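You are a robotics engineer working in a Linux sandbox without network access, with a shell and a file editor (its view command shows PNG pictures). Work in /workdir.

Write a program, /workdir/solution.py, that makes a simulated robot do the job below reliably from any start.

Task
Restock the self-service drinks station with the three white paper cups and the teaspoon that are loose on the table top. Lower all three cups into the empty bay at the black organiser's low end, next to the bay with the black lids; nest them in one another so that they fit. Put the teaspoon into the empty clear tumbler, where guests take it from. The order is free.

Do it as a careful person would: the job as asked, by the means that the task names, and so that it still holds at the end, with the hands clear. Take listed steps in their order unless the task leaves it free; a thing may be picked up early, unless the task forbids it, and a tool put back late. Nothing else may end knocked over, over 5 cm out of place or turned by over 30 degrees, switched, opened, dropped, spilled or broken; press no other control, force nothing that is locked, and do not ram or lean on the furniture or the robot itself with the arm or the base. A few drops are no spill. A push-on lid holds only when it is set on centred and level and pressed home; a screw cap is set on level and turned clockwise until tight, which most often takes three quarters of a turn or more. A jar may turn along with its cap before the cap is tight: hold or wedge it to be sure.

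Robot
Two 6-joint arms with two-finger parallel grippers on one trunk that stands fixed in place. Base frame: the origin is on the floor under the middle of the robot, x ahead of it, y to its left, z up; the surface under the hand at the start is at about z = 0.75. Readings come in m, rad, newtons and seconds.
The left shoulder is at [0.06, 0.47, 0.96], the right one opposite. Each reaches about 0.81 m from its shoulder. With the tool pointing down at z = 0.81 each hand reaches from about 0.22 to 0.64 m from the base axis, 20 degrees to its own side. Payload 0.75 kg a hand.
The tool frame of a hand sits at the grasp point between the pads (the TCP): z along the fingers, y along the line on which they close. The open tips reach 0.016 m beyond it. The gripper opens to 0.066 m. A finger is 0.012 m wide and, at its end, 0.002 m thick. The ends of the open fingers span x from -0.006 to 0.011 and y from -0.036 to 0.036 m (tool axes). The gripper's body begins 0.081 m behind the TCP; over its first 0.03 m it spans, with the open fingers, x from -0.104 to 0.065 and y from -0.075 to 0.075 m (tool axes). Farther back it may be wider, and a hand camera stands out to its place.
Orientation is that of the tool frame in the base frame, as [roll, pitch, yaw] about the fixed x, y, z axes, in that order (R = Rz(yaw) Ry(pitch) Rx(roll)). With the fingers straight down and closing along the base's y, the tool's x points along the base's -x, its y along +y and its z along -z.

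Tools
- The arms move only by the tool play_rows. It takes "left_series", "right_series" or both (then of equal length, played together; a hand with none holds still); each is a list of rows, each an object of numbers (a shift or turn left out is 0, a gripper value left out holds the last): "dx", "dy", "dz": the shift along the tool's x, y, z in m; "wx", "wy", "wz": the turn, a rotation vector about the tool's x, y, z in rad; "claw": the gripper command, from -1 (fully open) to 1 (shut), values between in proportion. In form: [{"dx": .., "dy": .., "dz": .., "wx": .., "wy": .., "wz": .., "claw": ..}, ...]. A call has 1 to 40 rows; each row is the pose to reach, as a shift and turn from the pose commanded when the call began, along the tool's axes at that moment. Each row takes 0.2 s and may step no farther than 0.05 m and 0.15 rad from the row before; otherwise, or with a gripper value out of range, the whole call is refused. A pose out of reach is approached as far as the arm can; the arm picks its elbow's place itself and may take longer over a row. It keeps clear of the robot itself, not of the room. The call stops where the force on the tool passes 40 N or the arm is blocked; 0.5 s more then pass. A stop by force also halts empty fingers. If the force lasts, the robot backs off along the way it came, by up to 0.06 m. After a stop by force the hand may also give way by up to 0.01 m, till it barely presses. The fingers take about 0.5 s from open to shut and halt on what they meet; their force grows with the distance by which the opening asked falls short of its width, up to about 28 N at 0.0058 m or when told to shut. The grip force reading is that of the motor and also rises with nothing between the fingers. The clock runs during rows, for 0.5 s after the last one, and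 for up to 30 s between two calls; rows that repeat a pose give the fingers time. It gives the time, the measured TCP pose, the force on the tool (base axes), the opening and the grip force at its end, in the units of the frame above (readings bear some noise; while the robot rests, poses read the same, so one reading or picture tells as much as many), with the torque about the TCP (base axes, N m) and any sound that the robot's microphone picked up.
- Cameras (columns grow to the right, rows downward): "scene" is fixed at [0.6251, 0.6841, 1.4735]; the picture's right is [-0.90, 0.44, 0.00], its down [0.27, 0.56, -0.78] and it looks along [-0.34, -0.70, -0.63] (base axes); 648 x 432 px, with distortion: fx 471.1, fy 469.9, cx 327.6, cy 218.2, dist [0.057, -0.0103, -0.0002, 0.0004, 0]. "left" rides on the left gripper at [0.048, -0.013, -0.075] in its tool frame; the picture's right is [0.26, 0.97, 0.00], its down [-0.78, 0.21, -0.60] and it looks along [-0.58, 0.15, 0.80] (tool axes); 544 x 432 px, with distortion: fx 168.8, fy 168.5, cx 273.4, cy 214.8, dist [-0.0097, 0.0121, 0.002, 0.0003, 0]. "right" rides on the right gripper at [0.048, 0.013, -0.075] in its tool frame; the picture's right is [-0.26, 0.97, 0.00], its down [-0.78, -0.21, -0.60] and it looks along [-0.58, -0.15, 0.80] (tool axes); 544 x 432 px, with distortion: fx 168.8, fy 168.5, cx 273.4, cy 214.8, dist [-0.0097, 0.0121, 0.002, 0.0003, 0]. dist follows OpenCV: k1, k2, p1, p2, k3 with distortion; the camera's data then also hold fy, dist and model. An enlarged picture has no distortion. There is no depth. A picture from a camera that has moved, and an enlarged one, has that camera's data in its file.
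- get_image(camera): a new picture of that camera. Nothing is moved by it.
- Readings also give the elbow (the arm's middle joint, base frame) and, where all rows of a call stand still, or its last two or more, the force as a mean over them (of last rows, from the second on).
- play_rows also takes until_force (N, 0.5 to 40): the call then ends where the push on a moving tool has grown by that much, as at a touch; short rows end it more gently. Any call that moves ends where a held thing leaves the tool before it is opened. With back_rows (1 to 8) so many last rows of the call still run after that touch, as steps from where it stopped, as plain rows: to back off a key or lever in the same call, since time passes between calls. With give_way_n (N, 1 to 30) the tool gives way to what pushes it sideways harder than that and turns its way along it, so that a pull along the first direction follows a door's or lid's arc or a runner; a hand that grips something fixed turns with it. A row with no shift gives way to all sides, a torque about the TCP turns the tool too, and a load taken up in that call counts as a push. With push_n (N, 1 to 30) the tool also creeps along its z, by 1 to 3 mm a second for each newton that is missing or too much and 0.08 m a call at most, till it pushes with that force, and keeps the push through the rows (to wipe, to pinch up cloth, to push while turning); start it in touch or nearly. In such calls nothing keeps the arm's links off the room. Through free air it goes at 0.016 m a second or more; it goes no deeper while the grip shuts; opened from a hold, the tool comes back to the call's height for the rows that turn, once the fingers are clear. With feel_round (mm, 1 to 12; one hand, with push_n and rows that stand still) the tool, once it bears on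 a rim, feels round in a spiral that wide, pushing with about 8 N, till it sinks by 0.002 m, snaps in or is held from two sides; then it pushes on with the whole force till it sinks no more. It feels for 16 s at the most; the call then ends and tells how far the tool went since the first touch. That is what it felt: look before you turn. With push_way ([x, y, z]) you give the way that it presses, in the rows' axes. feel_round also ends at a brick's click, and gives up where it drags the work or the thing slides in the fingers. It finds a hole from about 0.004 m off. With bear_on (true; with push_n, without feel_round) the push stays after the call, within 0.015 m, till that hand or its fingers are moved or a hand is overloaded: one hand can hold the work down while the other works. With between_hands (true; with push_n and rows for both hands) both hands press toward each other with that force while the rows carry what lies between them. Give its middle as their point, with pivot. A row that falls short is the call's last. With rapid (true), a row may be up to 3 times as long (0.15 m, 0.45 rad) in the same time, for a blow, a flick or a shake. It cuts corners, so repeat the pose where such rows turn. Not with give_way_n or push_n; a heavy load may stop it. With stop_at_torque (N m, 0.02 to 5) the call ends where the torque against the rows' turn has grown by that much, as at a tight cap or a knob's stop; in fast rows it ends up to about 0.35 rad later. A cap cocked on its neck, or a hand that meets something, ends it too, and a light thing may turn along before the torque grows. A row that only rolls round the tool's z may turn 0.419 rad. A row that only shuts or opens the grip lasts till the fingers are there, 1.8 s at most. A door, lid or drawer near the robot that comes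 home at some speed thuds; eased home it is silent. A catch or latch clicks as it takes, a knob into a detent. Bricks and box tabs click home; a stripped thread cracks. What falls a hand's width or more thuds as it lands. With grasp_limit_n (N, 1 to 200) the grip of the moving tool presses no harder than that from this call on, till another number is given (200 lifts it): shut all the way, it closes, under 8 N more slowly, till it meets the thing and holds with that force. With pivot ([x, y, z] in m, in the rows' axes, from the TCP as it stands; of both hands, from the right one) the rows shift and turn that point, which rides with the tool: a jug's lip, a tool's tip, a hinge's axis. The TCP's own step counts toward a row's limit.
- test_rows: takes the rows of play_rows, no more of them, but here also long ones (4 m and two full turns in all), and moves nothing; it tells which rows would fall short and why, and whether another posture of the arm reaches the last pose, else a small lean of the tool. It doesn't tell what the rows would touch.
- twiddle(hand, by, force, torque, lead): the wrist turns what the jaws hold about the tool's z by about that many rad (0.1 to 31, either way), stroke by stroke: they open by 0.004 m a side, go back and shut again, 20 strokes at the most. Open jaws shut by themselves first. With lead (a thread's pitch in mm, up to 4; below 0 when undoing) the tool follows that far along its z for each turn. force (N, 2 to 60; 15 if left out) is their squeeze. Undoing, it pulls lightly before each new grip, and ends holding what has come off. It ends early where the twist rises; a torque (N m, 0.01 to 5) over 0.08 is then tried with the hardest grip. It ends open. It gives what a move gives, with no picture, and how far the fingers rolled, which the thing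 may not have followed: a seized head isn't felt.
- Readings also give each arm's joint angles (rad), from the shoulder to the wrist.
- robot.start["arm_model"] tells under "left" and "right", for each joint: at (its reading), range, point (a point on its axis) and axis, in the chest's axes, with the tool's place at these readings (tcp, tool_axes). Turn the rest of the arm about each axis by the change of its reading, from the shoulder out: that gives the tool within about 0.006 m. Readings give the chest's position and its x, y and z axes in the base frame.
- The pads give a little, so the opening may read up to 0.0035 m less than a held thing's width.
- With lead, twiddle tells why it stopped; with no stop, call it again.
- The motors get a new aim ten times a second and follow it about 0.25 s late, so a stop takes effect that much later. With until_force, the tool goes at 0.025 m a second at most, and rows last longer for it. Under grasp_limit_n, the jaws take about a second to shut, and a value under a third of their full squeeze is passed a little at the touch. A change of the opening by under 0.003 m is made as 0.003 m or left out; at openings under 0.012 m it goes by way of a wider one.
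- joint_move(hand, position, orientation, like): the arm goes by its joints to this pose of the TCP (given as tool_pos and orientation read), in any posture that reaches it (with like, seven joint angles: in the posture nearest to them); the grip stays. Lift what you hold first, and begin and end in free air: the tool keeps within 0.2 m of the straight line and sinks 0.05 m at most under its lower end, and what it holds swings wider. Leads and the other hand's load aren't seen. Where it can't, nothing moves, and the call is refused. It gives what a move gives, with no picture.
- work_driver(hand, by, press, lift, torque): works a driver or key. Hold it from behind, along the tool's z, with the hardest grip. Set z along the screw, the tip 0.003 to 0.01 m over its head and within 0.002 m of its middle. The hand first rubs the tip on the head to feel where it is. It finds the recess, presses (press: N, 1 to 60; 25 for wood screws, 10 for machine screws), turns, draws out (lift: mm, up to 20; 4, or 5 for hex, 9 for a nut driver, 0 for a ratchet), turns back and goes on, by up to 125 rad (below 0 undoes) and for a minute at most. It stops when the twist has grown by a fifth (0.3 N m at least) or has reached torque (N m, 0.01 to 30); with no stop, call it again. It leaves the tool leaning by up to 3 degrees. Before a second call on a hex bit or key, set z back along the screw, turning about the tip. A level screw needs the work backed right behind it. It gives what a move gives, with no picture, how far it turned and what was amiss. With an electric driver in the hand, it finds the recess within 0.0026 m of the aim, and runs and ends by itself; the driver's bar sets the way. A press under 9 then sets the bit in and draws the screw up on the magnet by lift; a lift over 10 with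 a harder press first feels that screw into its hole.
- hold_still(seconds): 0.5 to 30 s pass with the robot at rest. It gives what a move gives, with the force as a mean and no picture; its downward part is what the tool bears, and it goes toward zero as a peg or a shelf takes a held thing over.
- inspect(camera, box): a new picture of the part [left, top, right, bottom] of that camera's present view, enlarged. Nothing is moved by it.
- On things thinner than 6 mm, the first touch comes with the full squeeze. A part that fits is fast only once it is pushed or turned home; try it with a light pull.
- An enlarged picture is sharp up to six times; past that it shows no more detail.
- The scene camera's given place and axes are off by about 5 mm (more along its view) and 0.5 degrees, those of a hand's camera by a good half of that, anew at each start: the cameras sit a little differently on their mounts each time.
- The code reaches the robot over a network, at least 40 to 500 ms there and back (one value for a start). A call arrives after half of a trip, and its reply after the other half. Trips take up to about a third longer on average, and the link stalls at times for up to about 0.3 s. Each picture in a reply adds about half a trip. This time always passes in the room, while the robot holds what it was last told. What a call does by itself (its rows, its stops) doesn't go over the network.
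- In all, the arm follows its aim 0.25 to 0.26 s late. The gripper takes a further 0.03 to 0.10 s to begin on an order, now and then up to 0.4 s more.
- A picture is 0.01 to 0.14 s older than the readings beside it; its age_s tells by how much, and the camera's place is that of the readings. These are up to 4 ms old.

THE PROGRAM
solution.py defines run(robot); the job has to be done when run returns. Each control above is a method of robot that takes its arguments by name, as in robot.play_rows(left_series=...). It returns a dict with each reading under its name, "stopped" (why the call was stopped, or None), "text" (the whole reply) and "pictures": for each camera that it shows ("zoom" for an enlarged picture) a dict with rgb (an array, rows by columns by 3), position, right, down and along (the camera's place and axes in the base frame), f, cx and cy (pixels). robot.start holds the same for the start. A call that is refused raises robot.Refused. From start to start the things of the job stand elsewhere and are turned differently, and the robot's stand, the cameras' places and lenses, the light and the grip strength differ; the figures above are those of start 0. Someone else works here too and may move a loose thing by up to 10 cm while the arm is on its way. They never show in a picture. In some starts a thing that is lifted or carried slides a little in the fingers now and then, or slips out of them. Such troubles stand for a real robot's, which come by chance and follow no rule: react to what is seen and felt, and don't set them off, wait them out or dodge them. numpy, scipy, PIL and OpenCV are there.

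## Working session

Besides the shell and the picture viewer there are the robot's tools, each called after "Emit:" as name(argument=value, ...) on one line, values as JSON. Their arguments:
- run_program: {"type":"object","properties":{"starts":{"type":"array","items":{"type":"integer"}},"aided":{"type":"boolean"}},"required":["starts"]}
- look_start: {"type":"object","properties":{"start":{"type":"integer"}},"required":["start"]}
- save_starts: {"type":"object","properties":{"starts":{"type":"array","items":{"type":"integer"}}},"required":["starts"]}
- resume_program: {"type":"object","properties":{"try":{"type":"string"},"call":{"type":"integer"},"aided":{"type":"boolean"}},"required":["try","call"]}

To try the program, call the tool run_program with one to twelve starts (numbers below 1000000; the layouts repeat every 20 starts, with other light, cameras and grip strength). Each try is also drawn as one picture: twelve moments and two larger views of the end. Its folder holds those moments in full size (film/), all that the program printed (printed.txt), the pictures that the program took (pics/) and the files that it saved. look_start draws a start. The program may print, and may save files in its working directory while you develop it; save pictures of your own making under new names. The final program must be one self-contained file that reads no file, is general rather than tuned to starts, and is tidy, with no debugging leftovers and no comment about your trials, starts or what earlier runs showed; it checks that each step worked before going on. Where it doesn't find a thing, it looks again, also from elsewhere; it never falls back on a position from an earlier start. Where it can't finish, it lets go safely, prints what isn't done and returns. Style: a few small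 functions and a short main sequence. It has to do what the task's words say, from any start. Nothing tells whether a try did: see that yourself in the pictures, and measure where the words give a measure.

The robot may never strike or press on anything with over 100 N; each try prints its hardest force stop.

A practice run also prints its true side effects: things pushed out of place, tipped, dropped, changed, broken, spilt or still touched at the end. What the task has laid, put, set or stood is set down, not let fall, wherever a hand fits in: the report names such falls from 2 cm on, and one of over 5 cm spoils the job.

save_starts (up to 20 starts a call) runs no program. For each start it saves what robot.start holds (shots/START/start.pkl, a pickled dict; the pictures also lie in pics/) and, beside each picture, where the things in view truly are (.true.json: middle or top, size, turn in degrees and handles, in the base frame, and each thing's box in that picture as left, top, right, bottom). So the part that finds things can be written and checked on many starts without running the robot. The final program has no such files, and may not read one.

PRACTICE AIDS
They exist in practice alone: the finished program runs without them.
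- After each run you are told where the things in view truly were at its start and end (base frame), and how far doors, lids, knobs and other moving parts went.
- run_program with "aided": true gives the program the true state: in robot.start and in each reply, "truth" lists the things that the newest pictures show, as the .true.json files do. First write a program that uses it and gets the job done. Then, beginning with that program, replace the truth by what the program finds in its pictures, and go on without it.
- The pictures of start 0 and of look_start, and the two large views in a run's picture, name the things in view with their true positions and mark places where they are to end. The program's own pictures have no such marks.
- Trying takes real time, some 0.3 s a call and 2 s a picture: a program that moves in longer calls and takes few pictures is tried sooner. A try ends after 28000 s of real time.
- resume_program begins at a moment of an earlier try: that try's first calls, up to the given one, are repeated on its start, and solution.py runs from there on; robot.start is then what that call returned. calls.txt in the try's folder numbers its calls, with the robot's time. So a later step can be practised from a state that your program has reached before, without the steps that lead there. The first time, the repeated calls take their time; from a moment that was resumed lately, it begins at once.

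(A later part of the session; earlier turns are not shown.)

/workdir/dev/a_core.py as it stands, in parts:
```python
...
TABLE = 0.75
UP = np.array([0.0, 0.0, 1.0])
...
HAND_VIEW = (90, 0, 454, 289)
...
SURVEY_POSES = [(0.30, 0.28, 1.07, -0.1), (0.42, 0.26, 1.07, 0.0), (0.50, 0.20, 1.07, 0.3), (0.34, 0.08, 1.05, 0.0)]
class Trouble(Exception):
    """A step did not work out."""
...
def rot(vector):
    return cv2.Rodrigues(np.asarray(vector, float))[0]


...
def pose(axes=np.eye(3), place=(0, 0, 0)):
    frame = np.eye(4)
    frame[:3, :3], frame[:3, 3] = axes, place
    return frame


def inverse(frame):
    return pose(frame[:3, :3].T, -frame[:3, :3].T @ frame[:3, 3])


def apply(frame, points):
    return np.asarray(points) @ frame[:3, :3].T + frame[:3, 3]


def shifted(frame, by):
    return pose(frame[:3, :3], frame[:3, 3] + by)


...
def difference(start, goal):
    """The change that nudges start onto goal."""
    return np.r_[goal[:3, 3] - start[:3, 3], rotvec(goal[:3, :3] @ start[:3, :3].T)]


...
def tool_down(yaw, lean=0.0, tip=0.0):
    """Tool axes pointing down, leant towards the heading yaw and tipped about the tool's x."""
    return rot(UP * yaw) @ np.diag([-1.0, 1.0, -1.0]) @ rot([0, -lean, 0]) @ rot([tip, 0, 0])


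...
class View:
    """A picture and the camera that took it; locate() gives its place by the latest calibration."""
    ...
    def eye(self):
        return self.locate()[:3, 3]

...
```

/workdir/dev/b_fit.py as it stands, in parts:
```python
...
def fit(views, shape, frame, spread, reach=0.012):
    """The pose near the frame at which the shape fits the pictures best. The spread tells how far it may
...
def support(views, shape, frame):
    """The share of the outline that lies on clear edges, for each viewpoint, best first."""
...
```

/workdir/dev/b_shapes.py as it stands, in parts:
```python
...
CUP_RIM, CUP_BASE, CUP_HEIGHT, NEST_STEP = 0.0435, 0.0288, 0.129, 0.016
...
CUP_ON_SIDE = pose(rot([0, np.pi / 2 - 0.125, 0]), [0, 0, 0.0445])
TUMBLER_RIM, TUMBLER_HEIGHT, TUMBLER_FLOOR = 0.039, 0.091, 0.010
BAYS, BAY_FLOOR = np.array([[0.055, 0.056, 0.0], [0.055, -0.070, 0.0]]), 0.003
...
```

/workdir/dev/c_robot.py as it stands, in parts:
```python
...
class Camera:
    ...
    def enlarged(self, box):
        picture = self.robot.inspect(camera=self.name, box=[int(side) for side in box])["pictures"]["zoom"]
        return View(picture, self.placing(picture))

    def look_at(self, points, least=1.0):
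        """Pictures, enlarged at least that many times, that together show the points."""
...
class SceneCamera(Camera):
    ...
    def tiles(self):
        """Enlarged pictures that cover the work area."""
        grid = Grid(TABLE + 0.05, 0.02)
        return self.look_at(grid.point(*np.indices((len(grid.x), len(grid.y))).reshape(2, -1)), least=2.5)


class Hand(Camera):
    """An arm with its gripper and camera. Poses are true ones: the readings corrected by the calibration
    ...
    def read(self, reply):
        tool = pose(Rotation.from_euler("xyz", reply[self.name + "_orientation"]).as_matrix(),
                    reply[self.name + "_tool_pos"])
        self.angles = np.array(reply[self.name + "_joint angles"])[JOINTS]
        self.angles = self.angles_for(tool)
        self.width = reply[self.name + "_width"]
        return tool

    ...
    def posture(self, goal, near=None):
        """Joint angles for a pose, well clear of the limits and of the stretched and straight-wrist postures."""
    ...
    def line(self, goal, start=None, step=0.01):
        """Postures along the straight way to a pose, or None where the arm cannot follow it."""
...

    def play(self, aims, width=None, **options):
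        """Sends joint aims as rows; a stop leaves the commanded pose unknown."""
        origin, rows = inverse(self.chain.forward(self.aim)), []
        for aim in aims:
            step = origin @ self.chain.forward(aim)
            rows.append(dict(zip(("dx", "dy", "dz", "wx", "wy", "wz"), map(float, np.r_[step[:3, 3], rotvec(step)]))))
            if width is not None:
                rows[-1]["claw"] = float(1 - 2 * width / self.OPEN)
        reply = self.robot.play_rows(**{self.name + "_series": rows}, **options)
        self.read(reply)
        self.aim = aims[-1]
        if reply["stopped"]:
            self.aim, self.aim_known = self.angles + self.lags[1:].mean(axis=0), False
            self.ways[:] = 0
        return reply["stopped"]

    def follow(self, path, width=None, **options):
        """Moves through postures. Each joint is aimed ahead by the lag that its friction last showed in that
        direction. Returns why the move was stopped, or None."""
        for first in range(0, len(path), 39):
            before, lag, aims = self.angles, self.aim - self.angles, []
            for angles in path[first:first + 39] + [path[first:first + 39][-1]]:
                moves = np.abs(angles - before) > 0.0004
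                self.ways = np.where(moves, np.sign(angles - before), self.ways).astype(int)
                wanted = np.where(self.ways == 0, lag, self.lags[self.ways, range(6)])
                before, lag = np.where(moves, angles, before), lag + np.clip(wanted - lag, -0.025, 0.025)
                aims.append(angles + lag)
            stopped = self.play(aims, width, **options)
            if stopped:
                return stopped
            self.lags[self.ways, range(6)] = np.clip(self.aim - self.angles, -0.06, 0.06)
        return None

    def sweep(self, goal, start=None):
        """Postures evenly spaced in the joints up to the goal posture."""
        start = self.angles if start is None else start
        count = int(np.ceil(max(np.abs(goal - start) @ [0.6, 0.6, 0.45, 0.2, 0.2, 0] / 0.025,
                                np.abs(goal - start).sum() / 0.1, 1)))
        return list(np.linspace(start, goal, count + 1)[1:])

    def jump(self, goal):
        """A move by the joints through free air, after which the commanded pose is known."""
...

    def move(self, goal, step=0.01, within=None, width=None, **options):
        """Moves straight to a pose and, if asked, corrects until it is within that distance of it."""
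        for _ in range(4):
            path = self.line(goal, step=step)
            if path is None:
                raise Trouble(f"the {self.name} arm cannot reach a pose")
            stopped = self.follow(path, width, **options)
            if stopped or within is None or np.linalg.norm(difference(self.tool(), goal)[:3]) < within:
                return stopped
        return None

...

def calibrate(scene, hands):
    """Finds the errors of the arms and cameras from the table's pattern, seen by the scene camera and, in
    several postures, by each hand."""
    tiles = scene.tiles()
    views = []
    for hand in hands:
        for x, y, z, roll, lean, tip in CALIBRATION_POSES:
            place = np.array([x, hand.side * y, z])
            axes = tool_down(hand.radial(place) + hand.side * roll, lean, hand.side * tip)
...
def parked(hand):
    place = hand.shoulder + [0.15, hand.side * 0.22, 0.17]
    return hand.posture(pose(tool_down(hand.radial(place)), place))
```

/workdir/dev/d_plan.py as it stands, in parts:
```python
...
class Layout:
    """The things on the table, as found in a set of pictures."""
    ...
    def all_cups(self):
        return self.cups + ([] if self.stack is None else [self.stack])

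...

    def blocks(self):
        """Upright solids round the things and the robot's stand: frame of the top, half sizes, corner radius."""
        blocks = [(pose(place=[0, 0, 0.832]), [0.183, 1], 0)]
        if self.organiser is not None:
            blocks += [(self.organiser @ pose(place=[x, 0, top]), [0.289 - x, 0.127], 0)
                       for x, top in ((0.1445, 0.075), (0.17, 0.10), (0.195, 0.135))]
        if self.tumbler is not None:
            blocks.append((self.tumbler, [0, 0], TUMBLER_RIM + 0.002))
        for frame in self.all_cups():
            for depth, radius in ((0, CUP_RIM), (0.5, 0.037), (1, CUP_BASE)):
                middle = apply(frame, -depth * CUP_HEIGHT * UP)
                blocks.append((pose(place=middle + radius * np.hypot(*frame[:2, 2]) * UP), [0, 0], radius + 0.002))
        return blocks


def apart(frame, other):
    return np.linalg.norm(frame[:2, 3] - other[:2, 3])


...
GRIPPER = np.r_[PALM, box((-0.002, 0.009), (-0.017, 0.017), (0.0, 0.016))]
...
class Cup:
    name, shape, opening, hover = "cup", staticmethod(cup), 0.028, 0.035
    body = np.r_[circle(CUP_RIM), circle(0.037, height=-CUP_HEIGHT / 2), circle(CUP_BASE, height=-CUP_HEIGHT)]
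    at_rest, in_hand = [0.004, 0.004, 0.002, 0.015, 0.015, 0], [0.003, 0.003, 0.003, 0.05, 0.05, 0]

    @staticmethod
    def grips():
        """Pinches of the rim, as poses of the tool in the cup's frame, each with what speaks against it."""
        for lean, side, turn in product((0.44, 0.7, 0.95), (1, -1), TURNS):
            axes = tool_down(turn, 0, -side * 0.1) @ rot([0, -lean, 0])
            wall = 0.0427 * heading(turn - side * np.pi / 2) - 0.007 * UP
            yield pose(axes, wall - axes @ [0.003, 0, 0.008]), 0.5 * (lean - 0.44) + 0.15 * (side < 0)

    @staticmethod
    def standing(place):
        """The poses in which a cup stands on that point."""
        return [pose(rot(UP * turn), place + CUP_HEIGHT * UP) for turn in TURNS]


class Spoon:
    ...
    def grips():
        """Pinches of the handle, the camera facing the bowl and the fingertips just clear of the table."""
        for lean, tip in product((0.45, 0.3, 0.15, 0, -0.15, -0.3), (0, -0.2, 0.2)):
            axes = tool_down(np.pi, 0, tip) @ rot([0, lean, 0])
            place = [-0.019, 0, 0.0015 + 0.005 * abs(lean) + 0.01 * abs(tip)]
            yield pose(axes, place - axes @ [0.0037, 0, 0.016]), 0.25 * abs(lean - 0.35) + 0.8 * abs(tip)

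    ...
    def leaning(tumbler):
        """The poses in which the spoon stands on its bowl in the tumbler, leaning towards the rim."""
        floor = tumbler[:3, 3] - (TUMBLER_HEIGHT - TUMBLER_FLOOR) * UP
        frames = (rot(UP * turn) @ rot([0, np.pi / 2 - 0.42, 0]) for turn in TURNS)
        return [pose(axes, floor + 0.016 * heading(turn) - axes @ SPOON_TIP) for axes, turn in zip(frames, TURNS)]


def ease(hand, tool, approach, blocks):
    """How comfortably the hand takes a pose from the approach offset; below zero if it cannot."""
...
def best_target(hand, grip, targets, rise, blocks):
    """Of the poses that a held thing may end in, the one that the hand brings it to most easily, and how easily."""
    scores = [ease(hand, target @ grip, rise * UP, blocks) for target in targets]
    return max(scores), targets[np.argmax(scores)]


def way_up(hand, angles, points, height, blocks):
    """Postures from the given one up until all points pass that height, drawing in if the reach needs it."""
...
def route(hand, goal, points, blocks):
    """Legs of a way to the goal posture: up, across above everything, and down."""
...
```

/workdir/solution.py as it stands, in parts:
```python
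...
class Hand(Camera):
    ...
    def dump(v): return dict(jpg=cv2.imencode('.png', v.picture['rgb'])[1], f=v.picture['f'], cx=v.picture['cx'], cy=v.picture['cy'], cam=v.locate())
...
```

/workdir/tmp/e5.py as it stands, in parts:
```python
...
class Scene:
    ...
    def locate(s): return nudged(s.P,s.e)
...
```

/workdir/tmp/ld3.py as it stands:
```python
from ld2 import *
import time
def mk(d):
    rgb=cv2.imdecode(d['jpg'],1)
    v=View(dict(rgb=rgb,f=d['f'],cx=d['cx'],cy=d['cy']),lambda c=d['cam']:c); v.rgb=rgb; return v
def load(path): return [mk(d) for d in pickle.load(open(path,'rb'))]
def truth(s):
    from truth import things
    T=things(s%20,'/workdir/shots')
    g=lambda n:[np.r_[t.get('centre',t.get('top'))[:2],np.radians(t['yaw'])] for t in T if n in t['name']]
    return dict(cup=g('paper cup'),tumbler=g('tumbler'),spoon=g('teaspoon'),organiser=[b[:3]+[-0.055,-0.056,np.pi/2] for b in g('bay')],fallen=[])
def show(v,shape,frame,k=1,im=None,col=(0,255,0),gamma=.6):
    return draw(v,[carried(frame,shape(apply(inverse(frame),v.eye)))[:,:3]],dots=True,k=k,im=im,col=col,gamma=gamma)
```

```bash
cd /workdir; python - <<'E'
import re
p='dev/c_robot.py'; s=open(p).read()
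s=s.replace('''    def play(self, aims, width=None, **options):
        """Sends joint aims as rows; a stop leaves the commanded pose unknown."""''','''    def play(self, aims, width=None):
        """Sends joint aims as rows; a stop leaves the commanded pose only roughly known."""''')
s=s.replace('''rows}, **options)
        self.read(reply)''','''rows})
        self.read(reply)''')
s=s.replace('''            self.ways[:] = 0
        return reply["stopped"]

    def follow(self, path, width=None, **options):
        """Moves through postures. Each joint is aimed ahead by the lag that its friction last showed in that
        direction. Returns why the move was stopped, or None."""''','''            self.ways[:] = 0
            raise Trouble(f"the {self.name} arm stopped: {reply['stopped']}")

    def follow(self, path, width=None):
        """Moves through postures. Each joint is aimed ahead by the lag that its friction last showed in that
        direction."""''')
s=s.replace('''            stopped = self.play(aims, width, **options)
            if stopped:
                return stopped
            self.lags[self.ways, range(6)] = np.clip(self.aim - self.angles, -0.06, 0.06)
        return None
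''','''            self.play(aims, width)
            if self.aim_known:
                self.lags[self.ways, range(6)] = np.clip(self.aim - self.angles, -0.06, 0.06)
''')
s=s[:s.index("    def move(self, goal")]+'''    def move(self, goal, step=0.01, within=np.inf):
        """Moves straight to a pose and corrects until it is within that distance of it."""
        for _ in range(4):
            path = self.line(goal, step=step)
            if path is None:
                raise Trouble(f"the {self.name} arm cannot reach a pose")
            self.follow(path)
            if np.linalg.norm(difference(self.tool(), goal)[:3]) < within:
                return

    def grip(self, width):
        self.play([self.aim] * 4, width)


'''+s[s.index("def calibrate"):]
open(p,'w').write(s)
p='dev/b_shapes.py'; s=open(p).read()
s=s.replace("0.039, 0.091, 0.010","0.039, 0.091, 0.015")
open(p,'w').write(s)
p='dev/d_plan.py'; s=open(p).read()
s=s.replace('''    def blocks(self):
        """Upright solids round the things and the robot's stand: frame of the top, half sizes, corner radius."""''','''    def blocks(self, *leave_out):
        """Upright solids round the things and the robot's stand: frame of the top, half sizes, corner radius."""
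        counts = lambda frame: frame is not None and not any(frame is other for other in leave_out)''')
s=s.replace('''        if self.tumbler is not None:
            blocks.append''','''        if counts(self.tumbler):
            blocks.append''')
s=s.replace("for frame in self.all_cups():\n            for depth","for frame in filter(counts, self.all_cups()):\n            for depth")
s=s.replace('''    @staticmethod
    def standing(place):
        """The poses in which a cup''','''    @classmethod
    def approach(cls, frame):
        return cls.hover * frame[:3, 2]

    @staticmethod
    def standing(place):
        """The poses in which a cup''')
s=s.replace('''    @staticmethod
    def standing(place):
        """The poses in which the spoon''','''    @classmethod
    def approach(cls, frame):
        return cls.hover * UP

    @staticmethod
    def standing(place):
        """The poses in which the spoon''')
open(p,'w').write(s)
E
cat > dev/e_job.py <<'E'


# ---------------------------------------------------------------- where things go

class Bay:
    """The empty bay, or the top of the cups that stand in it already."""

    def __init__(self, layout):
        self.first = layout.stack is None
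        self.shape, self.frame = (organiser, layout.organiser) if self.first else (cup_rim, layout.stack)
        self.spread = [0.003, 0.003, 0, 0, 0, 0.01] if self.first else [0.004, 0.004, 0.002, 0.02, 0.02, 0]
        self.least = 0.2 if self.first else 0.4
        self.floor = apply(inverse(layout.organiser), layout.bay)
        self.rise = 0.115 if self.first else CUP_HEIGHT - NEST_STEP + 0.015

    def poses(self):
        if self.first:
            return Cup.standing(apply(self.frame, self.floor) + 0.001 * UP)
        return Cup.standing(self.frame[:3, 3] + (NEST_STEP + 0.004 - CUP_HEIGHT) * UP)


class Tumbler:
    shape, spread, least, rise = staticmethod(tumbler_rim), [0.004, 0.004, 0.001, 0, 0, 0], 0.45, 0.095

    def __init__(self, layout):
        self.frame = layout.tumbler

    def poses(self):
        return Spoon.leaning(self.frame)


class Spot:
    """A free place on the table."""
    frame, rise = None, 0.03

    def __init__(self, kind, place):
        self.poses = lambda: kind.standing(np.r_[place[:2], TABLE + 0.001])


# ---------------------------------------------------------------- the job

class Station:
    """The robot at work: its cameras and arms, and what it last found on the table."""

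    def __init__(self, robot):
        self.scene, self.hands = SceneCamera(robot), [Hand(robot, "left"), Hand(robot, "right")]
        self.spoon_placed = False
        for hand in self.hands:
            hand.jump(parked(hand))
        calibrate(self.scene, self.hands)

    def survey(self):
        views = []
        for hand in self.hands:
            for x, y, z, lean in SURVEY_POSES:
                hand.follow(hand.sweep(hand.posture(pose(tool_down(0, lean), [x, hand.side * y, z]))), hand.OPEN)
                views.append(hand.enlarged(HAND_VIEW))
            hand.follow(hand.sweep(parked(hand)))
        self.layout = Layout(views + self.scene.tiles(), not self.spoon_placed)
        return self.layout

    def look(self, hand, points):
        """Close pictures of the points by the hand's camera and the scene camera."""
        around = np.concatenate([points + 0.01 * way for way in np.r_[np.eye(3), -np.eye(3)]])
        return hand.look_at(around) + self.scene.look_at(around)

    def confirm(self, hand, shape, frame, spread, least):
        """The exact pose of a thing that ought to be at the frame."""
        views = self.look(hand, apply(frame, shape(apply(inverse(frame), self.scene.given[:3, 3]))[:, :3]))
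        frame = fit(views, shape, frame, spread)
        if support(views, shape, frame)[:2].mean() < least:
            raise Trouble("a thing is not where it was")
        return frame

    def grip_now(self, hand, kind, grip):
        """How the hand holds the thing by now."""
        frame = self.confirm(hand, kind.shape, hand.tool() @ inverse(grip), kind.in_hand, 0.3)
        return inverse(frame) @ hand.tool()

    def choose(self, kind, frame, place):
        """The hand and grip with which the thing is taken and put in its place most easily."""
        here, there = self.layout.blocks(frame), self.layout.blocks(frame, place.frame)
        options = [(ease(hand, frame @ grip, kind.approach(frame), here) - cost, cost, hand, grip)
                   for hand in self.hands for grip, cost in kind.grips()]
        best = -np.inf, None, None
        for score, cost, hand, grip in sorted(options, key=lambda option: -option[0])[:60]:
            if score > best[0] + 0.02:
                score = min(score, best_target(hand, grip, place.poses(), place.rise, there)[0] + 0.15 - cost)
                best = max(best, (score, hand, grip), key=lambda option: option[0])
        if best[1] is None:
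            raise Trouble(f"no hand can bring the {kind.name} to its place")
        return best[1:]

    def pick_up(self, hand, kind, frame, grip):
        hover = lambda: shifted(frame @ grip, kind.approach(frame))
        up, across, down = route(hand, hand.posture(hover()), GRIPPER, self.layout.blocks())
        for path in (up + across, down):
            hand.follow(path, kind.opening)
            frame = self.confirm(hand, kind.shape, frame, kind.at_rest, 0.4)
        hand.move(hover(), within=0.002)
        hand.move(frame @ grip, step=0.005, within=0.0015)
        hand.grip(0)
        hand.move(shifted(hand.tool(), 0.015 * UP), step=0.005)
        return self.grip_now(hand, kind, grip)

    def set_down(self, hand, kind, grip, place, blocks):
        score, target = best_target(hand, grip, place.poses(), place.rise, self.layout.blocks(place.frame))
        if score == -np.inf:
            raise Trouble(f"the {hand.name} hand cannot bring the {kind.name} to its place")
        turn = np.argmin([np.abs(target - other).sum() for other in place.poses()])
        tool = lambda height: shifted(place.poses()[turn] @ grip, height * UP)
        points = np.r_[GRIPPER, apply(inverse(grip), kind.body)]
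        up, across, down = route(hand, hand.posture(tool(place.rise)), points, blocks)
        hand.follow(up + across + down)
        if place.frame is not None:
            place.frame = self.confirm(hand, place.shape, place.frame, place.spread, place.least)
        grip = self.grip_now(hand, kind, grip)
        hand.move(tool(place.rise), within=0.002)
        hand.move(tool(0.03), step=0.007)
        grip = self.grip_now(hand, kind, grip)
        hand.move(tool(0.025), within=0.0015)
        hand.move(tool(0), step=0.004, within=0.0015)
        hand.grip(0.022)
        hand.move(shifted(hand.tool(), 0.04 * UP), step=0.007)

    def withdraw(self, hand):
        """Takes the hand up and out of the way."""
        hand.follow(way_up(hand, hand.angles, GRIPPER, TABLE + 0.24, self.layout.blocks()) or [])
        hand.follow(hand.sweep(parked(hand)))
        if not hand.aim_known:
            hand.jump(parked(hand))

    def transfer(self, kind, frame, place):
        hand, grip = self.choose(kind, frame, place)
        blocks = self.layout.blocks(frame)
        try:
            grip = self.pick_up(hand, kind, frame, grip)
            self.layout.cups = [other for other in self.layout.cups if other is not frame]
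            self.set_down(hand, kind, grip, place, blocks)
            self.spoon_placed |= kind is Spoon
        except Trouble as trouble:
            print(trouble)
            if 0.0003 < hand.width < 0.012:
                self.set_down(hand, kind, grip, Spot(kind, frame[:3, 3]), blocks)
        self.withdraw(hand)


def run(robot):
    station = Station(robot)
    for _ in range(9):
        layout = station.survey()
        try:
            if layout.cups and layout.bay is not None:
                station.transfer(Cup, min(layout.cups, key=lambda frame: apart(frame, layout.organiser)), Bay(layout))
            elif layout.spoon is not None and layout.tumbler is not None:
                station.transfer(Spoon, layout.spoon, Tumbler(layout))
            else:
                break
        except Trouble as trouble:
            print(trouble)
            break
E
cat > dev/debug.py <<'E'


import pickle, time, traceback
np.set_printoptions(suppress=True, precision=3, linewidth=200)
_init = View.__init__
def _view_init(self, picture, locate):
    _init(self, picture, locate); self.picture = picture
View.__init__ = _view_init
def _dump(v): return dict(jpg=cv2.imencode('.jpg', v.picture['rgb'], [1, 97])[1], f=v.picture['f'], cx=v.picture['cx'], cy=v.picture['cy'], cam=v.locate())
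D = dict(n=0, call=0, t=0, truth={}, last=None, views=None)
class Proxy:
    def __init__(self, robot): self.r = robot; self.start = robot.start; self.Refused = robot.Refused
    def __getattr__(self, name):
        def call(**kw):
            reply = getattr(self.r, name)(**kw)
            D['call'] += 1; D['t'] = reply.get('t', D['t']); D['last'] = reply
            if reply.get('stopped'): print('   STOP', D['call'], reply['stopped'], '|', reply['text'][:300].replace('\n', ' '))
            elif 'ound' in reply['text'] or 'thud' in reply['text']: print('   SOUND', D['call'], [l for l in reply['text'].split('\n') if 'ound' in l or 'thud' in l][:2])
            T = [t for t in reply.get('truth', []) if t['name'] in ('paper cup', 'teaspoon', 'tumbler') or 'bay' in t['name']]
            for t in T:
                p = np.array(t.get('centre', t.get('top')))
                old = D['truth'].setdefault(t['name'], [])
                if not any(np.linalg.norm(p - o) < 0.003 for o in old):
                    old.append(p); print('      truth', D['call'], name, t['name'], p, 'tilt', t.get('tilt'), 'yaw', t.get('yaw'), t.get('foot_top_z'))
            return reply
        return call
def _save(tag, views, **more):
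    D['n'] += 1
    pickle.dump(dict(views=[_dump(v) for v in views], **more), open(f'{D["n"]:03d}_{tag}.pkl', 'wb'))
    return D['n']
_layout = Layout.__init__
def _layout_init(self, views, *a):
    t0 = time.process_time(); _layout(self, views, *a)
    f = lambda x: None if x is None else x[:3, 3]
    print(f'[{_save("survey", views)}] call {D["call"]} t {D["t"]:.0f} cpu {time.process_time() - t0:.0f} cups', [np.r_[c[:3, 3], c[2, 2]] for c in self.cups], 'stack', f(self.stack), 'bay', self.bay, 'tumbler', f(self.tumbler), 'spoon', f(self.spoon))
Layout.__init__ = _layout_init
_look = Station.look
def _look2(self, hand, points):
    D['views'] = _look(self, hand, points); return D['views']
Station.look = _look2
_confirm = Station.confirm
def _confirm2(self, hand, shape, frame, spread, least):
    name = [k for k, v in globals().items() if v is shape][0]
    new = _confirm(self, hand, shape, frame, spread, -1)
    sup = support(D['views'], shape, new)
    n = _save(name, D['views'], frame=frame, new=new, tool=hand.tool(), spread=spread)
    print(f'  [{n}] call {D["call"]} {name} d', np.round(difference(frame, new) * 1000).astype(int), 'at', new[:3, 3], 'sup', np.round(sup[:2], 2), 'w', hand.width)
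    if sup[:2].mean() < least: raise Trouble('not there')
    return new
Station.confirm = _confirm2
_choose = Station.choose
def _choose2(self, kind, frame, place):
    t0 = time.process_time(); hand, grip = _choose(self, kind, frame, place)
    print('  choose', kind.name, hand.name, 'q', hand.posture(frame @ grip), 'lean', round(np.arccos(-grip[2, 2]), 2), 'cpu', round(time.process_time() - t0)); return hand, grip
Station.choose = _choose2
_grip = Hand.grip
def _grip2(self, width):
    _grip(self, width); print('  grip', width, 'call', D['call'], 'w', self.width, 'tool', self.tool()[:3, 3], 'q', self.angles, 'F', D['last'][self.name + '_ft_force'], D['last'][self.name + '_grasp_force'])
Hand.grip = _grip2
_run = run
def run(robot):
    try: _run(Proxy(robot))
    except Exception: print(traceback.format_exc())
E
cat > build.sh <<'E'
cd /workdir; cat dev/a_core.py dev/b_fit.py dev/b_shapes.py dev/c_robot.py dev/d_plan.py dev/e_job.py $@ > solution.py; python -c "import solution"; rm -rf __pycache__
E
sh build.sh dev/debug.py
cat > tmp/p2.py <<'E'
from ld3 import *
class R: start=pickle.load(open('/workdir/shots/0/start.pkl','rb'))
S=Station.__new__(Station); S.hands=[Hand(R,'left'),Hand(R,'right')]
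for s in map(int,sys.argv[1:]):
    T=truth(s); L=S.layout=Layout.__new__(Layout)
    o=T['organiser'][0]; L.organiser=pose(place=[*o[:2],.75]); L.bay=apply(L.organiser,BAYS[0]+.003*UP); L.tumbler=pose(place=[*T['tumbler'][0][:2],.841]); L.cups=[pose(place=[*c[:2],.879]) for c in T['cup']]; L.stack=None
    L.spoon=pose(rot(UP*T['spoon'][0][2]),[*T['spoon'][0][:2],.75])
    for k in range(4):
        t0=time.time()
        if k<3: kind,f,place=Cup,min(L.cups,key=lambda f:apart(f,L.organiser)),Bay(L)
        else: kind,f,place=Spoon,L.spoon,Tumbler(L)
        try:
            h,g=S.choose(kind,f,place); t1=time.time()-t0
            h.angles=parked(h); route(h,h.posture(shifted(f@g,kind.approach(f))),GRIPPER,L.blocks())
            q=h.angles=h.posture(f@g); B=L.blocks(f); L.cups=[c for c in L.cups if c is not f]
            sc,t=best_target(h,g,place.poses(),place.rise,L.blocks(place.frame))
            r=route(h,h.posture(shifted(t@g,place.rise*UP)),np.r_[GRIPPER,apply(inverse(g),kind.body)],B)
            print(s,k,h.name,round(np.arccos(-g[2,2]),2),q,h.posture(t@g),round(sc,2),[len(x) for x in r],round(t1,1))
        except Trouble as e: print(s,k,e)
        L.stack=pose(place=L.bay+(.129+.016*min(k,2))*UP)
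E
cd tmp; python p2.py $(seq 0 19)
```

```text
0 0 left 0.45 [ 0.86  0.44  1.63 -0.45  0.8   0.85] [ 0.59  0.68  1.2  -0.01  0.81 -0.21] 0.44 [16, 28, 5] 1.7
0 1 left 0.45 [ 0.68  0.26  1.93 -0.56  0.84  1.27] [ 0.54  0.63  1.23  0.17  0.86 -0.61] 0.4 [17, 36, 1] 2.0
0 2 left 0.45 [ 1.28  0.08  2.19 -0.6   0.8   1.41] [ 0.54  0.61  1.2   0.16  0.9  -0.6 ] 0.33 [18, 60, 1] 2.0
0 3 right 0.15 [ 0.99  0.81  1.32 -0.16  0.95  1.15] [ 0.91  0.69  1.86 -1.75  1.12  2.54] 0.29 [19, 38, 8] 0.4
1 0 left 0.45 [ 0.86  0.41  1.69 -0.46  0.77  0.86] [ 0.56  0.63  1.29 -0.15  0.79  0.09] 0.44 [16, 26, 5] 1.8
1 1 left 0.45 [ 1.13  0.05  2.23 -0.61  0.73  1.28] [ 0.56  0.61  1.26 -0.14  0.84  0.08] 0.44 [17, 53, 1] 1.9
1 2 left 0.45 [ 0.71  0.01  2.28 -0.62  0.76  1.38] [ 0.51  0.55  1.32  0.04  0.83 -0.32] 0.44 [18, 44, 1] 1.9
1 3 right 0.0 [ 1.13  0.63  1.68 -0.    0.84 -2.83] [ 0.76  0.85  1.37 -1.68  0.69  2.09] 0.17 [19, 70, 8] 0.4
2 0 left 0.45 [ 0.87  0.28  1.9  -0.55  0.82  1.2 ] [ 0.56  0.63  1.29 -0.15  0.79  0.09] 0.44 [17, 34, 5] 1.8
2 1 left 0.45 [ 0.55  0.16  2.09 -0.58  0.74  1.19] [ 0.56  0.61  1.26 -0.14  0.84  0.08] 0.44 [17, 34, 1] 2.0
2 2 left 0.45 [ 1.22 -0.03  2.33 -0.63  0.75  1.38] [ 0.51  0.55  1.32  0.04  0.83 -0.32] 0.44 [18, 58, 1] 1.7
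2 3 right 0.25 [ 1.14  0.86  1.22  0.23  1.19 -1.25] [ 0.24  0.69  1.86  1.91  1.05 -2.49] 0.28 [19, 62, 8] 0.3
3 0 left 0.45 [ 1.    0.37  1.76 -0.44  0.71  0.74] [ 0.59  0.68  1.2  -0.01  0.81 -0.21] 0.44 [16, 36, 5] 2.0
3 1 left 0.45 [ 0.75  0.22  1.99 -0.56  0.74  1.11] [ 0.54  0.63  1.23  0.17  0.86 -0.61] 0.4 [16, 39, 1] 2.0
3 2 left 0.45 [ 1.2  -0.05  2.36 -0.63  0.74  1.36] [ 0.54  0.61  1.2   0.16  0.9  -0.6 ] 0.33 [18, 64, 1] 1.9
3 3 right 0.3 [0.99 0.79 1.38 0.01 1.27 0.03] [ 0.69  0.8   1.25 -0.99  0.61  1.39] 0.27 [19, 30, 8] 0.6
4 0 left 0.45 [ 0.82  0.45  1.62 -0.33  0.7   0.49] [ 0.59  0.68  1.2  -0.01  0.81 -0.21] 0.44 [16, 26, 5] 1.7
4 1 left 0.45 [ 0.74  0.24  1.96 -0.55  0.75  1.09] [ 0.54  0.63  1.23  0.17  0.86 -0.61] 0.4 [16, 38, 1] 2.1
4 2 left 0.45 [ 1.29  0.11  2.16 -0.6   0.82  1.41] [ 0.54  0.61  1.2   0.16  0.9  -0.6 ] 0.33 [18, 59, 1] 2.1
4 3 right 0.45 [ 0.98  0.87  1.26 -0.21  0.58 -2.73] [ 0.26  0.61  1.52  0.87  0.82 -1.6 ] 0.36 [19, 37, 8] 0.4
5 0 left 0.45 [ 0.94  0.45  1.62 -0.47  0.83  0.94] [ 0.59  0.68  1.2  -0.01  0.81 -0.21] 0.44 [16, 29, 5] 1.8
5 1 left 0.45 [ 0.73  0.21  2.   -0.56  0.73  1.09] [ 0.54  0.63  1.23  0.17  0.86 -0.61] 0.4 [16, 39, 1] 2.1
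5 2 left 0.45 [ 1.22  0.09  2.18 -0.6   0.78  1.36] [ 0.54  0.61  1.2   0.16  0.9  -0.6 ] 0.33 [18, 58, 1] 2.0
5 3 right 0.3 [0.81 0.73 1.5  0.38 0.83 1.71] [ 0.75  0.84  1.17 -0.96  0.68  1.39] 0.23 [19, 29, 8] 0.4
6 0 left 0.45 [ 0.79  0.34  1.8  -0.46  0.71  0.82] [ 0.56  0.63  1.29 -0.15  0.79  0.09] 0.44 [16, 29, 5] 1.9
6 1 left 0.45 [ 0.66  0.17  2.07 -0.58  0.79  1.29] [ 0.56  0.61  1.26 -0.14  0.84  0.08] 0.44 [17, 35, 1] 2.0
6 2 left 0.45 [ 1.21 -0.03  2.33 -0.63  0.75  1.37] [ 0.51  0.55  1.32  0.04  0.83 -0.32] 0.44 [18, 58, 1] 1.9
6 3 left 0.15 [0.76 0.79 1.37 0.17 0.93 1.94] [ 1.02  1.06  0.82 -0.64  0.33  0.74] 0.03 [19, 36, 9] 0.5
7 0 left 0.45 [ 0.8   0.4   1.7  -0.45  0.75  0.8 ] [ 0.56  0.63  1.29 -0.15  0.79  0.09] 0.44 [16, 25, 5] 1.5
7 1 left 0.45 [ 0.64  0.22  1.99 -0.57  0.81  1.26] [ 0.56  0.61  1.26 -0.14  0.84  0.08] 0.44 [17, 32, 1] 1.9
7 2 left 0.45 [ 1.13  0.05  2.23 -0.61  0.73  1.28] [ 0.51  0.55  1.32  0.04  0.83 -0.32] 0.44 [18, 52, 1] 1.8
7 3 left 0.15 [0.83 0.6  1.74 0.16 0.89 0.88] [ 0.87  1.07  0.81 -0.8   0.41  0.95] 0.03 [19, 34, 9] 0.8
8 0 left 0.45 [ 0.77  0.41  1.69 -0.43  0.74  0.76] [ 0.56  0.63  1.29 -0.15  0.79  0.09] 0.44 [16, 24, 5] 1.6
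8 1 left 0.45 [ 0.61  0.21  2.   -0.57  0.79  1.23] [ 0.56  0.61  1.26 -0.14  0.84  0.08] 0.44 [17, 32, 1] 2.0
8 2 left 0.45 [ 1.22 -0.08  2.4  -0.63  0.74  1.39] [ 0.51  0.55  1.32  0.04  0.83 -0.32] 0.44 [18, 61, 1] 1.8
8 3 right 0.15 [ 1.19  0.89  1.15  0.08  1.23 -2.64] [ 0.79  0.91  1.35 -2.17  0.63  2.42] 0.07 [19, 82, 8] 0.4
9 0 left 0.45 [ 0.88  0.43  1.65 -0.46  0.8   0.88] [ 0.59  0.68  1.2  -0.01  0.81 -0.21] 0.44 [16, 29, 5] 1.7
9 1 left 0.45 [ 0.68  0.2   2.02 -0.55  0.7   1.04] [ 0.54  0.63  1.23  0.17  0.86 -0.61] 0.4 [16, 38, 1] 2.0
9 2 left 0.45 [ 1.19  0.09  2.18 -0.6   0.77  1.33] [ 0.54  0.61  1.2   0.16  0.9  -0.6 ] 0.33 [18, 58, 1] 1.9
9 3 right 0.3 [ 1.03  0.74  1.48 -0.04  1.22 -0.12] [ 0.67  0.77  1.31 -1.02  0.58  1.41] 0.24 [19, 32, 8] 0.3
10 0 left 0.45 [ 0.88  0.44  1.64 -0.46  0.8   0.87] [ 0.59  0.68  1.2  -0.01  0.81 -0.21] 0.44 [16, 28, 5] 1.7
10 1 left 0.45 [ 0.82  0.13  2.12 -0.59  0.74  1.21] [ 0.54  0.63  1.23  0.17  0.86 -0.61] 0.4 [17, 46, 1] 1.9
10 2 left 0.45 [ 1.3   0.07  2.2  -0.61  0.81  1.42] [ 0.54  0.61  1.2   0.16  0.9  -0.6 ] 0.33 [18, 61, 1] 1.9
10 3 right 0.15 [ 0.95  0.57  1.8  -0.22  0.74 -1.69] [ 0.7   0.79  1.38 -1.41  0.58  1.8 ] 0.2 [19, 52, 8] 0.3
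11 0 left 0.45 [ 0.89  0.48  1.57 -0.36  0.74  0.57] [ 0.59  0.68  1.2  -0.01  0.81 -0.21] 0.44 [16, 26, 5] 1.7
11 1 left 0.45 [ 0.81  0.21  2.   -0.57  0.76  1.17] [ 0.54  0.63  1.23  0.17  0.86 -0.61] 0.4 [17, 41, 1] 1.9
11 2 left 0.45 [ 1.24  0.06  2.22 -0.61  0.78  1.38] [ 0.54  0.61  1.2   0.16  0.9  -0.6 ] 0.33 [18, 60, 1] 1.9
11 3 right 0.15 [ 0.85  0.73  1.47 -0.14  0.84  0.87] [ 0.26  0.75  1.73  1.82  1.04 -2.48] 0.25 [19, 59, 8] 0.3
12 0 left 0.45 [ 0.89  0.46  1.6  -0.46  0.82  0.88] [ 0.59  0.68  1.2  -0.01  0.81 -0.21] 0.44 [16, 27, 5] 1.7
12 1 left 0.45 [ 0.69  0.21  2.01 -0.58  0.82  1.31] [ 0.54  0.63  1.23  0.17  0.86 -0.61] 0.4 [17, 38, 1] 1.9
12 2 left 0.45 [ 1.26 -0.11  2.43 -0.63  0.76  1.43] [ 0.54  0.61  1.2   0.16  0.9  -0.6 ] 0.33 [18, 69, 1] 1.8
12 3 right 0.36 [1.13 0.74 1.5  0.41 0.7  2.63] [ 0.7   0.64  1.56 -1.16  0.74  1.68] 0.34 [19, 35, 8] 0.6
13 0 left 0.45 [ 0.85  0.43  1.65 -0.46  0.79  0.85] [ 0.56  0.63  1.29 -0.15  0.79  0.09] 0.44 [16, 24, 5] 1.7
13 1 left 0.45 [ 0.65  0.22  1.99 -0.57  0.81  1.27] [ 0.56  0.61  1.26 -0.14  0.84  0.08] 0.44 [17, 32, 1] 1.9
13 2 left 0.45 [ 1.18 -0.02  2.32 -0.62  0.74  1.35] [ 0.51  0.55  1.32  0.04  0.83 -0.32] 0.44 [18, 57, 1] 1.8
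13 3 right 0.0 [0.95 0.67 1.59 0.   0.88 0.3 ] [ 0.38  0.67  1.76  1.76  0.84 -2.36] 0.29 [19, 49, 8] 0.4
14 0 left 0.45 [ 0.97  0.39  1.73 -0.42  0.71  0.7 ] [ 0.59  0.68  1.2  -0.01  0.81 -0.21] 0.44 [16, 34, 5] 1.8
14 1 left 0.45 [ 1.24  0.16  2.08 -0.57  0.7   1.1 ] [ 0.54  0.63  1.23  0.17  0.86 -0.61] 0.4 [16, 54, 1] 2.2
14 2 left 0.45 [ 0.86  0.04  2.25 -0.61  0.72  1.27] [ 0.54  0.61  1.2   0.16  0.9  -0.6 ] 0.33 [18, 52, 1] 1.7
14 3 right 0.36 [ 1.12  0.84  1.28  0.42  0.99 -1.  ] [ 0.78  0.83  1.7  -1.9   1.22  2.65] 0.15 [19, 67, 8] 0.2
15 0 left 0.45 [ 0.81  0.4   1.7  -0.45  0.75  0.82] [ 0.56  0.63  1.29 -0.15  0.79  0.09] 0.44 [16, 25, 5] 1.7
15 1 left 0.45 [ 0.6   0.17  2.07 -0.58  0.77  1.24] [ 0.56  0.61  1.26 -0.14  0.84  0.08] 0.44 [17, 34, 1] 1.8
15 2 left 0.45 [ 1.04 -0.08  2.4  -0.63  0.78  1.46] [ 0.51  0.55  1.32  0.04  0.83 -0.32] 0.44 [18, 57, 1] 1.7
15 3 right 0.3 [ 0.93  1.12  0.7  -0.13  1.04  0.43] [ 0.32  0.83  1.71  1.77  1.29 -2.55] 0.17 [20, 63, 8] 0.4
16 0 left 0.45 [ 0.89  0.47  1.59 -0.46  0.83  0.88] [ 0.59  0.68  1.2  -0.01  0.81 -0.21] 0.44 [16, 27, 5] 1.8
16 1 left 0.45 [ 0.73  0.17  2.07 -0.57  0.71  1.11] [ 0.54  0.63  1.23  0.17  0.86 -0.61] 0.4 [16, 42, 1] 1.9
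16 2 left 0.45 [ 1.06 -0.01  2.31 -0.62  0.8   1.47] [ 0.54  0.61  1.2   0.16  0.9  -0.6 ] 0.33 [18, 59, 1] 1.8
16 3 right 0.15 [0.89 0.81 1.32 0.01 1.16 0.05] [ 0.78  0.9   1.15 -1.24  0.67  1.65] 0.15 [19, 31, 8] 0.5
17 0 left 0.45 [ 0.81  0.39  1.73 -0.46  0.74  0.82] [ 0.56  0.63  1.29 -0.15  0.79  0.09] 0.44 [16, 26, 5] 1.6
17 1 left 0.45 [ 0.62  0.15  2.1  -0.59  0.77  1.27] [ 0.56  0.61  1.26 -0.14  0.84  0.08] 0.44 [17, 36, 1] 1.9
17 2 left 0.45 [ 1.04 -0.    2.3  -0.62  0.79  1.45] [ 0.51  0.55  1.32  0.04  0.83 -0.32] 0.44 [18, 54, 1] 1.9
17 3 right 0.15 [ 1.05  0.79  1.35 -0.15  0.91  0.98] [ 0.45  0.77  1.67  1.97  0.91 -2.48] 0.21 [19, 64, 8] 0.4
18 0 left 0.45 [ 0.94  0.4   1.7  -0.4   0.71  0.65] [ 0.59  0.68  1.2  -0.01  0.81 -0.21] 0.44 [16, 32, 5] 1.9
18 1 left 0.45 [ 0.76  0.21  2.01 -0.56  0.74  1.12] [ 0.54  0.63  1.23  0.17  0.86 -0.61] 0.4 [17, 40, 1] 2.0
18 2 left 0.45 [ 1.21 -0.08  2.4  -0.63  0.74  1.38] [ 0.54  0.61  1.2   0.16  0.9  -0.6 ] 0.33 [18, 66, 1] 1.9
18 3 right 0.3 [ 1.08  1.05  0.86 -0.32  1.18 -1.68] [ 0.21  0.7   1.44  0.81  1.4  -2.2 ] 0.34 [20, 42, 8] 0.8
19 0 left 0.45 [ 0.94  0.38  1.74 -0.41  0.69  0.66] [ 0.59  0.68  1.2  -0.01  0.81 -0.21] 0.44 [16, 34, 5] 1.9
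19 1 left 0.45 [ 0.71  0.21  2.   -0.55  0.72  1.06] [ 0.54  0.63  1.23  0.17  0.86 -0.61] 0.4 [16, 38, 1] 2.0
19 2 left 0.45 [ 1.22  0.13  2.12 -0.59  0.79  1.33] [ 0.54  0.61  1.2   0.16  0.9  -0.6 ] 0.33 [18, 56, 1] 2.0
19 3 right 0.15 [ 1.12  0.88  1.17  0.08  0.96 -0.53] [ 0.36  0.89  1.4   2.01  0.75 -2.36] 0.1 [19, 50, 8] 0.8
```

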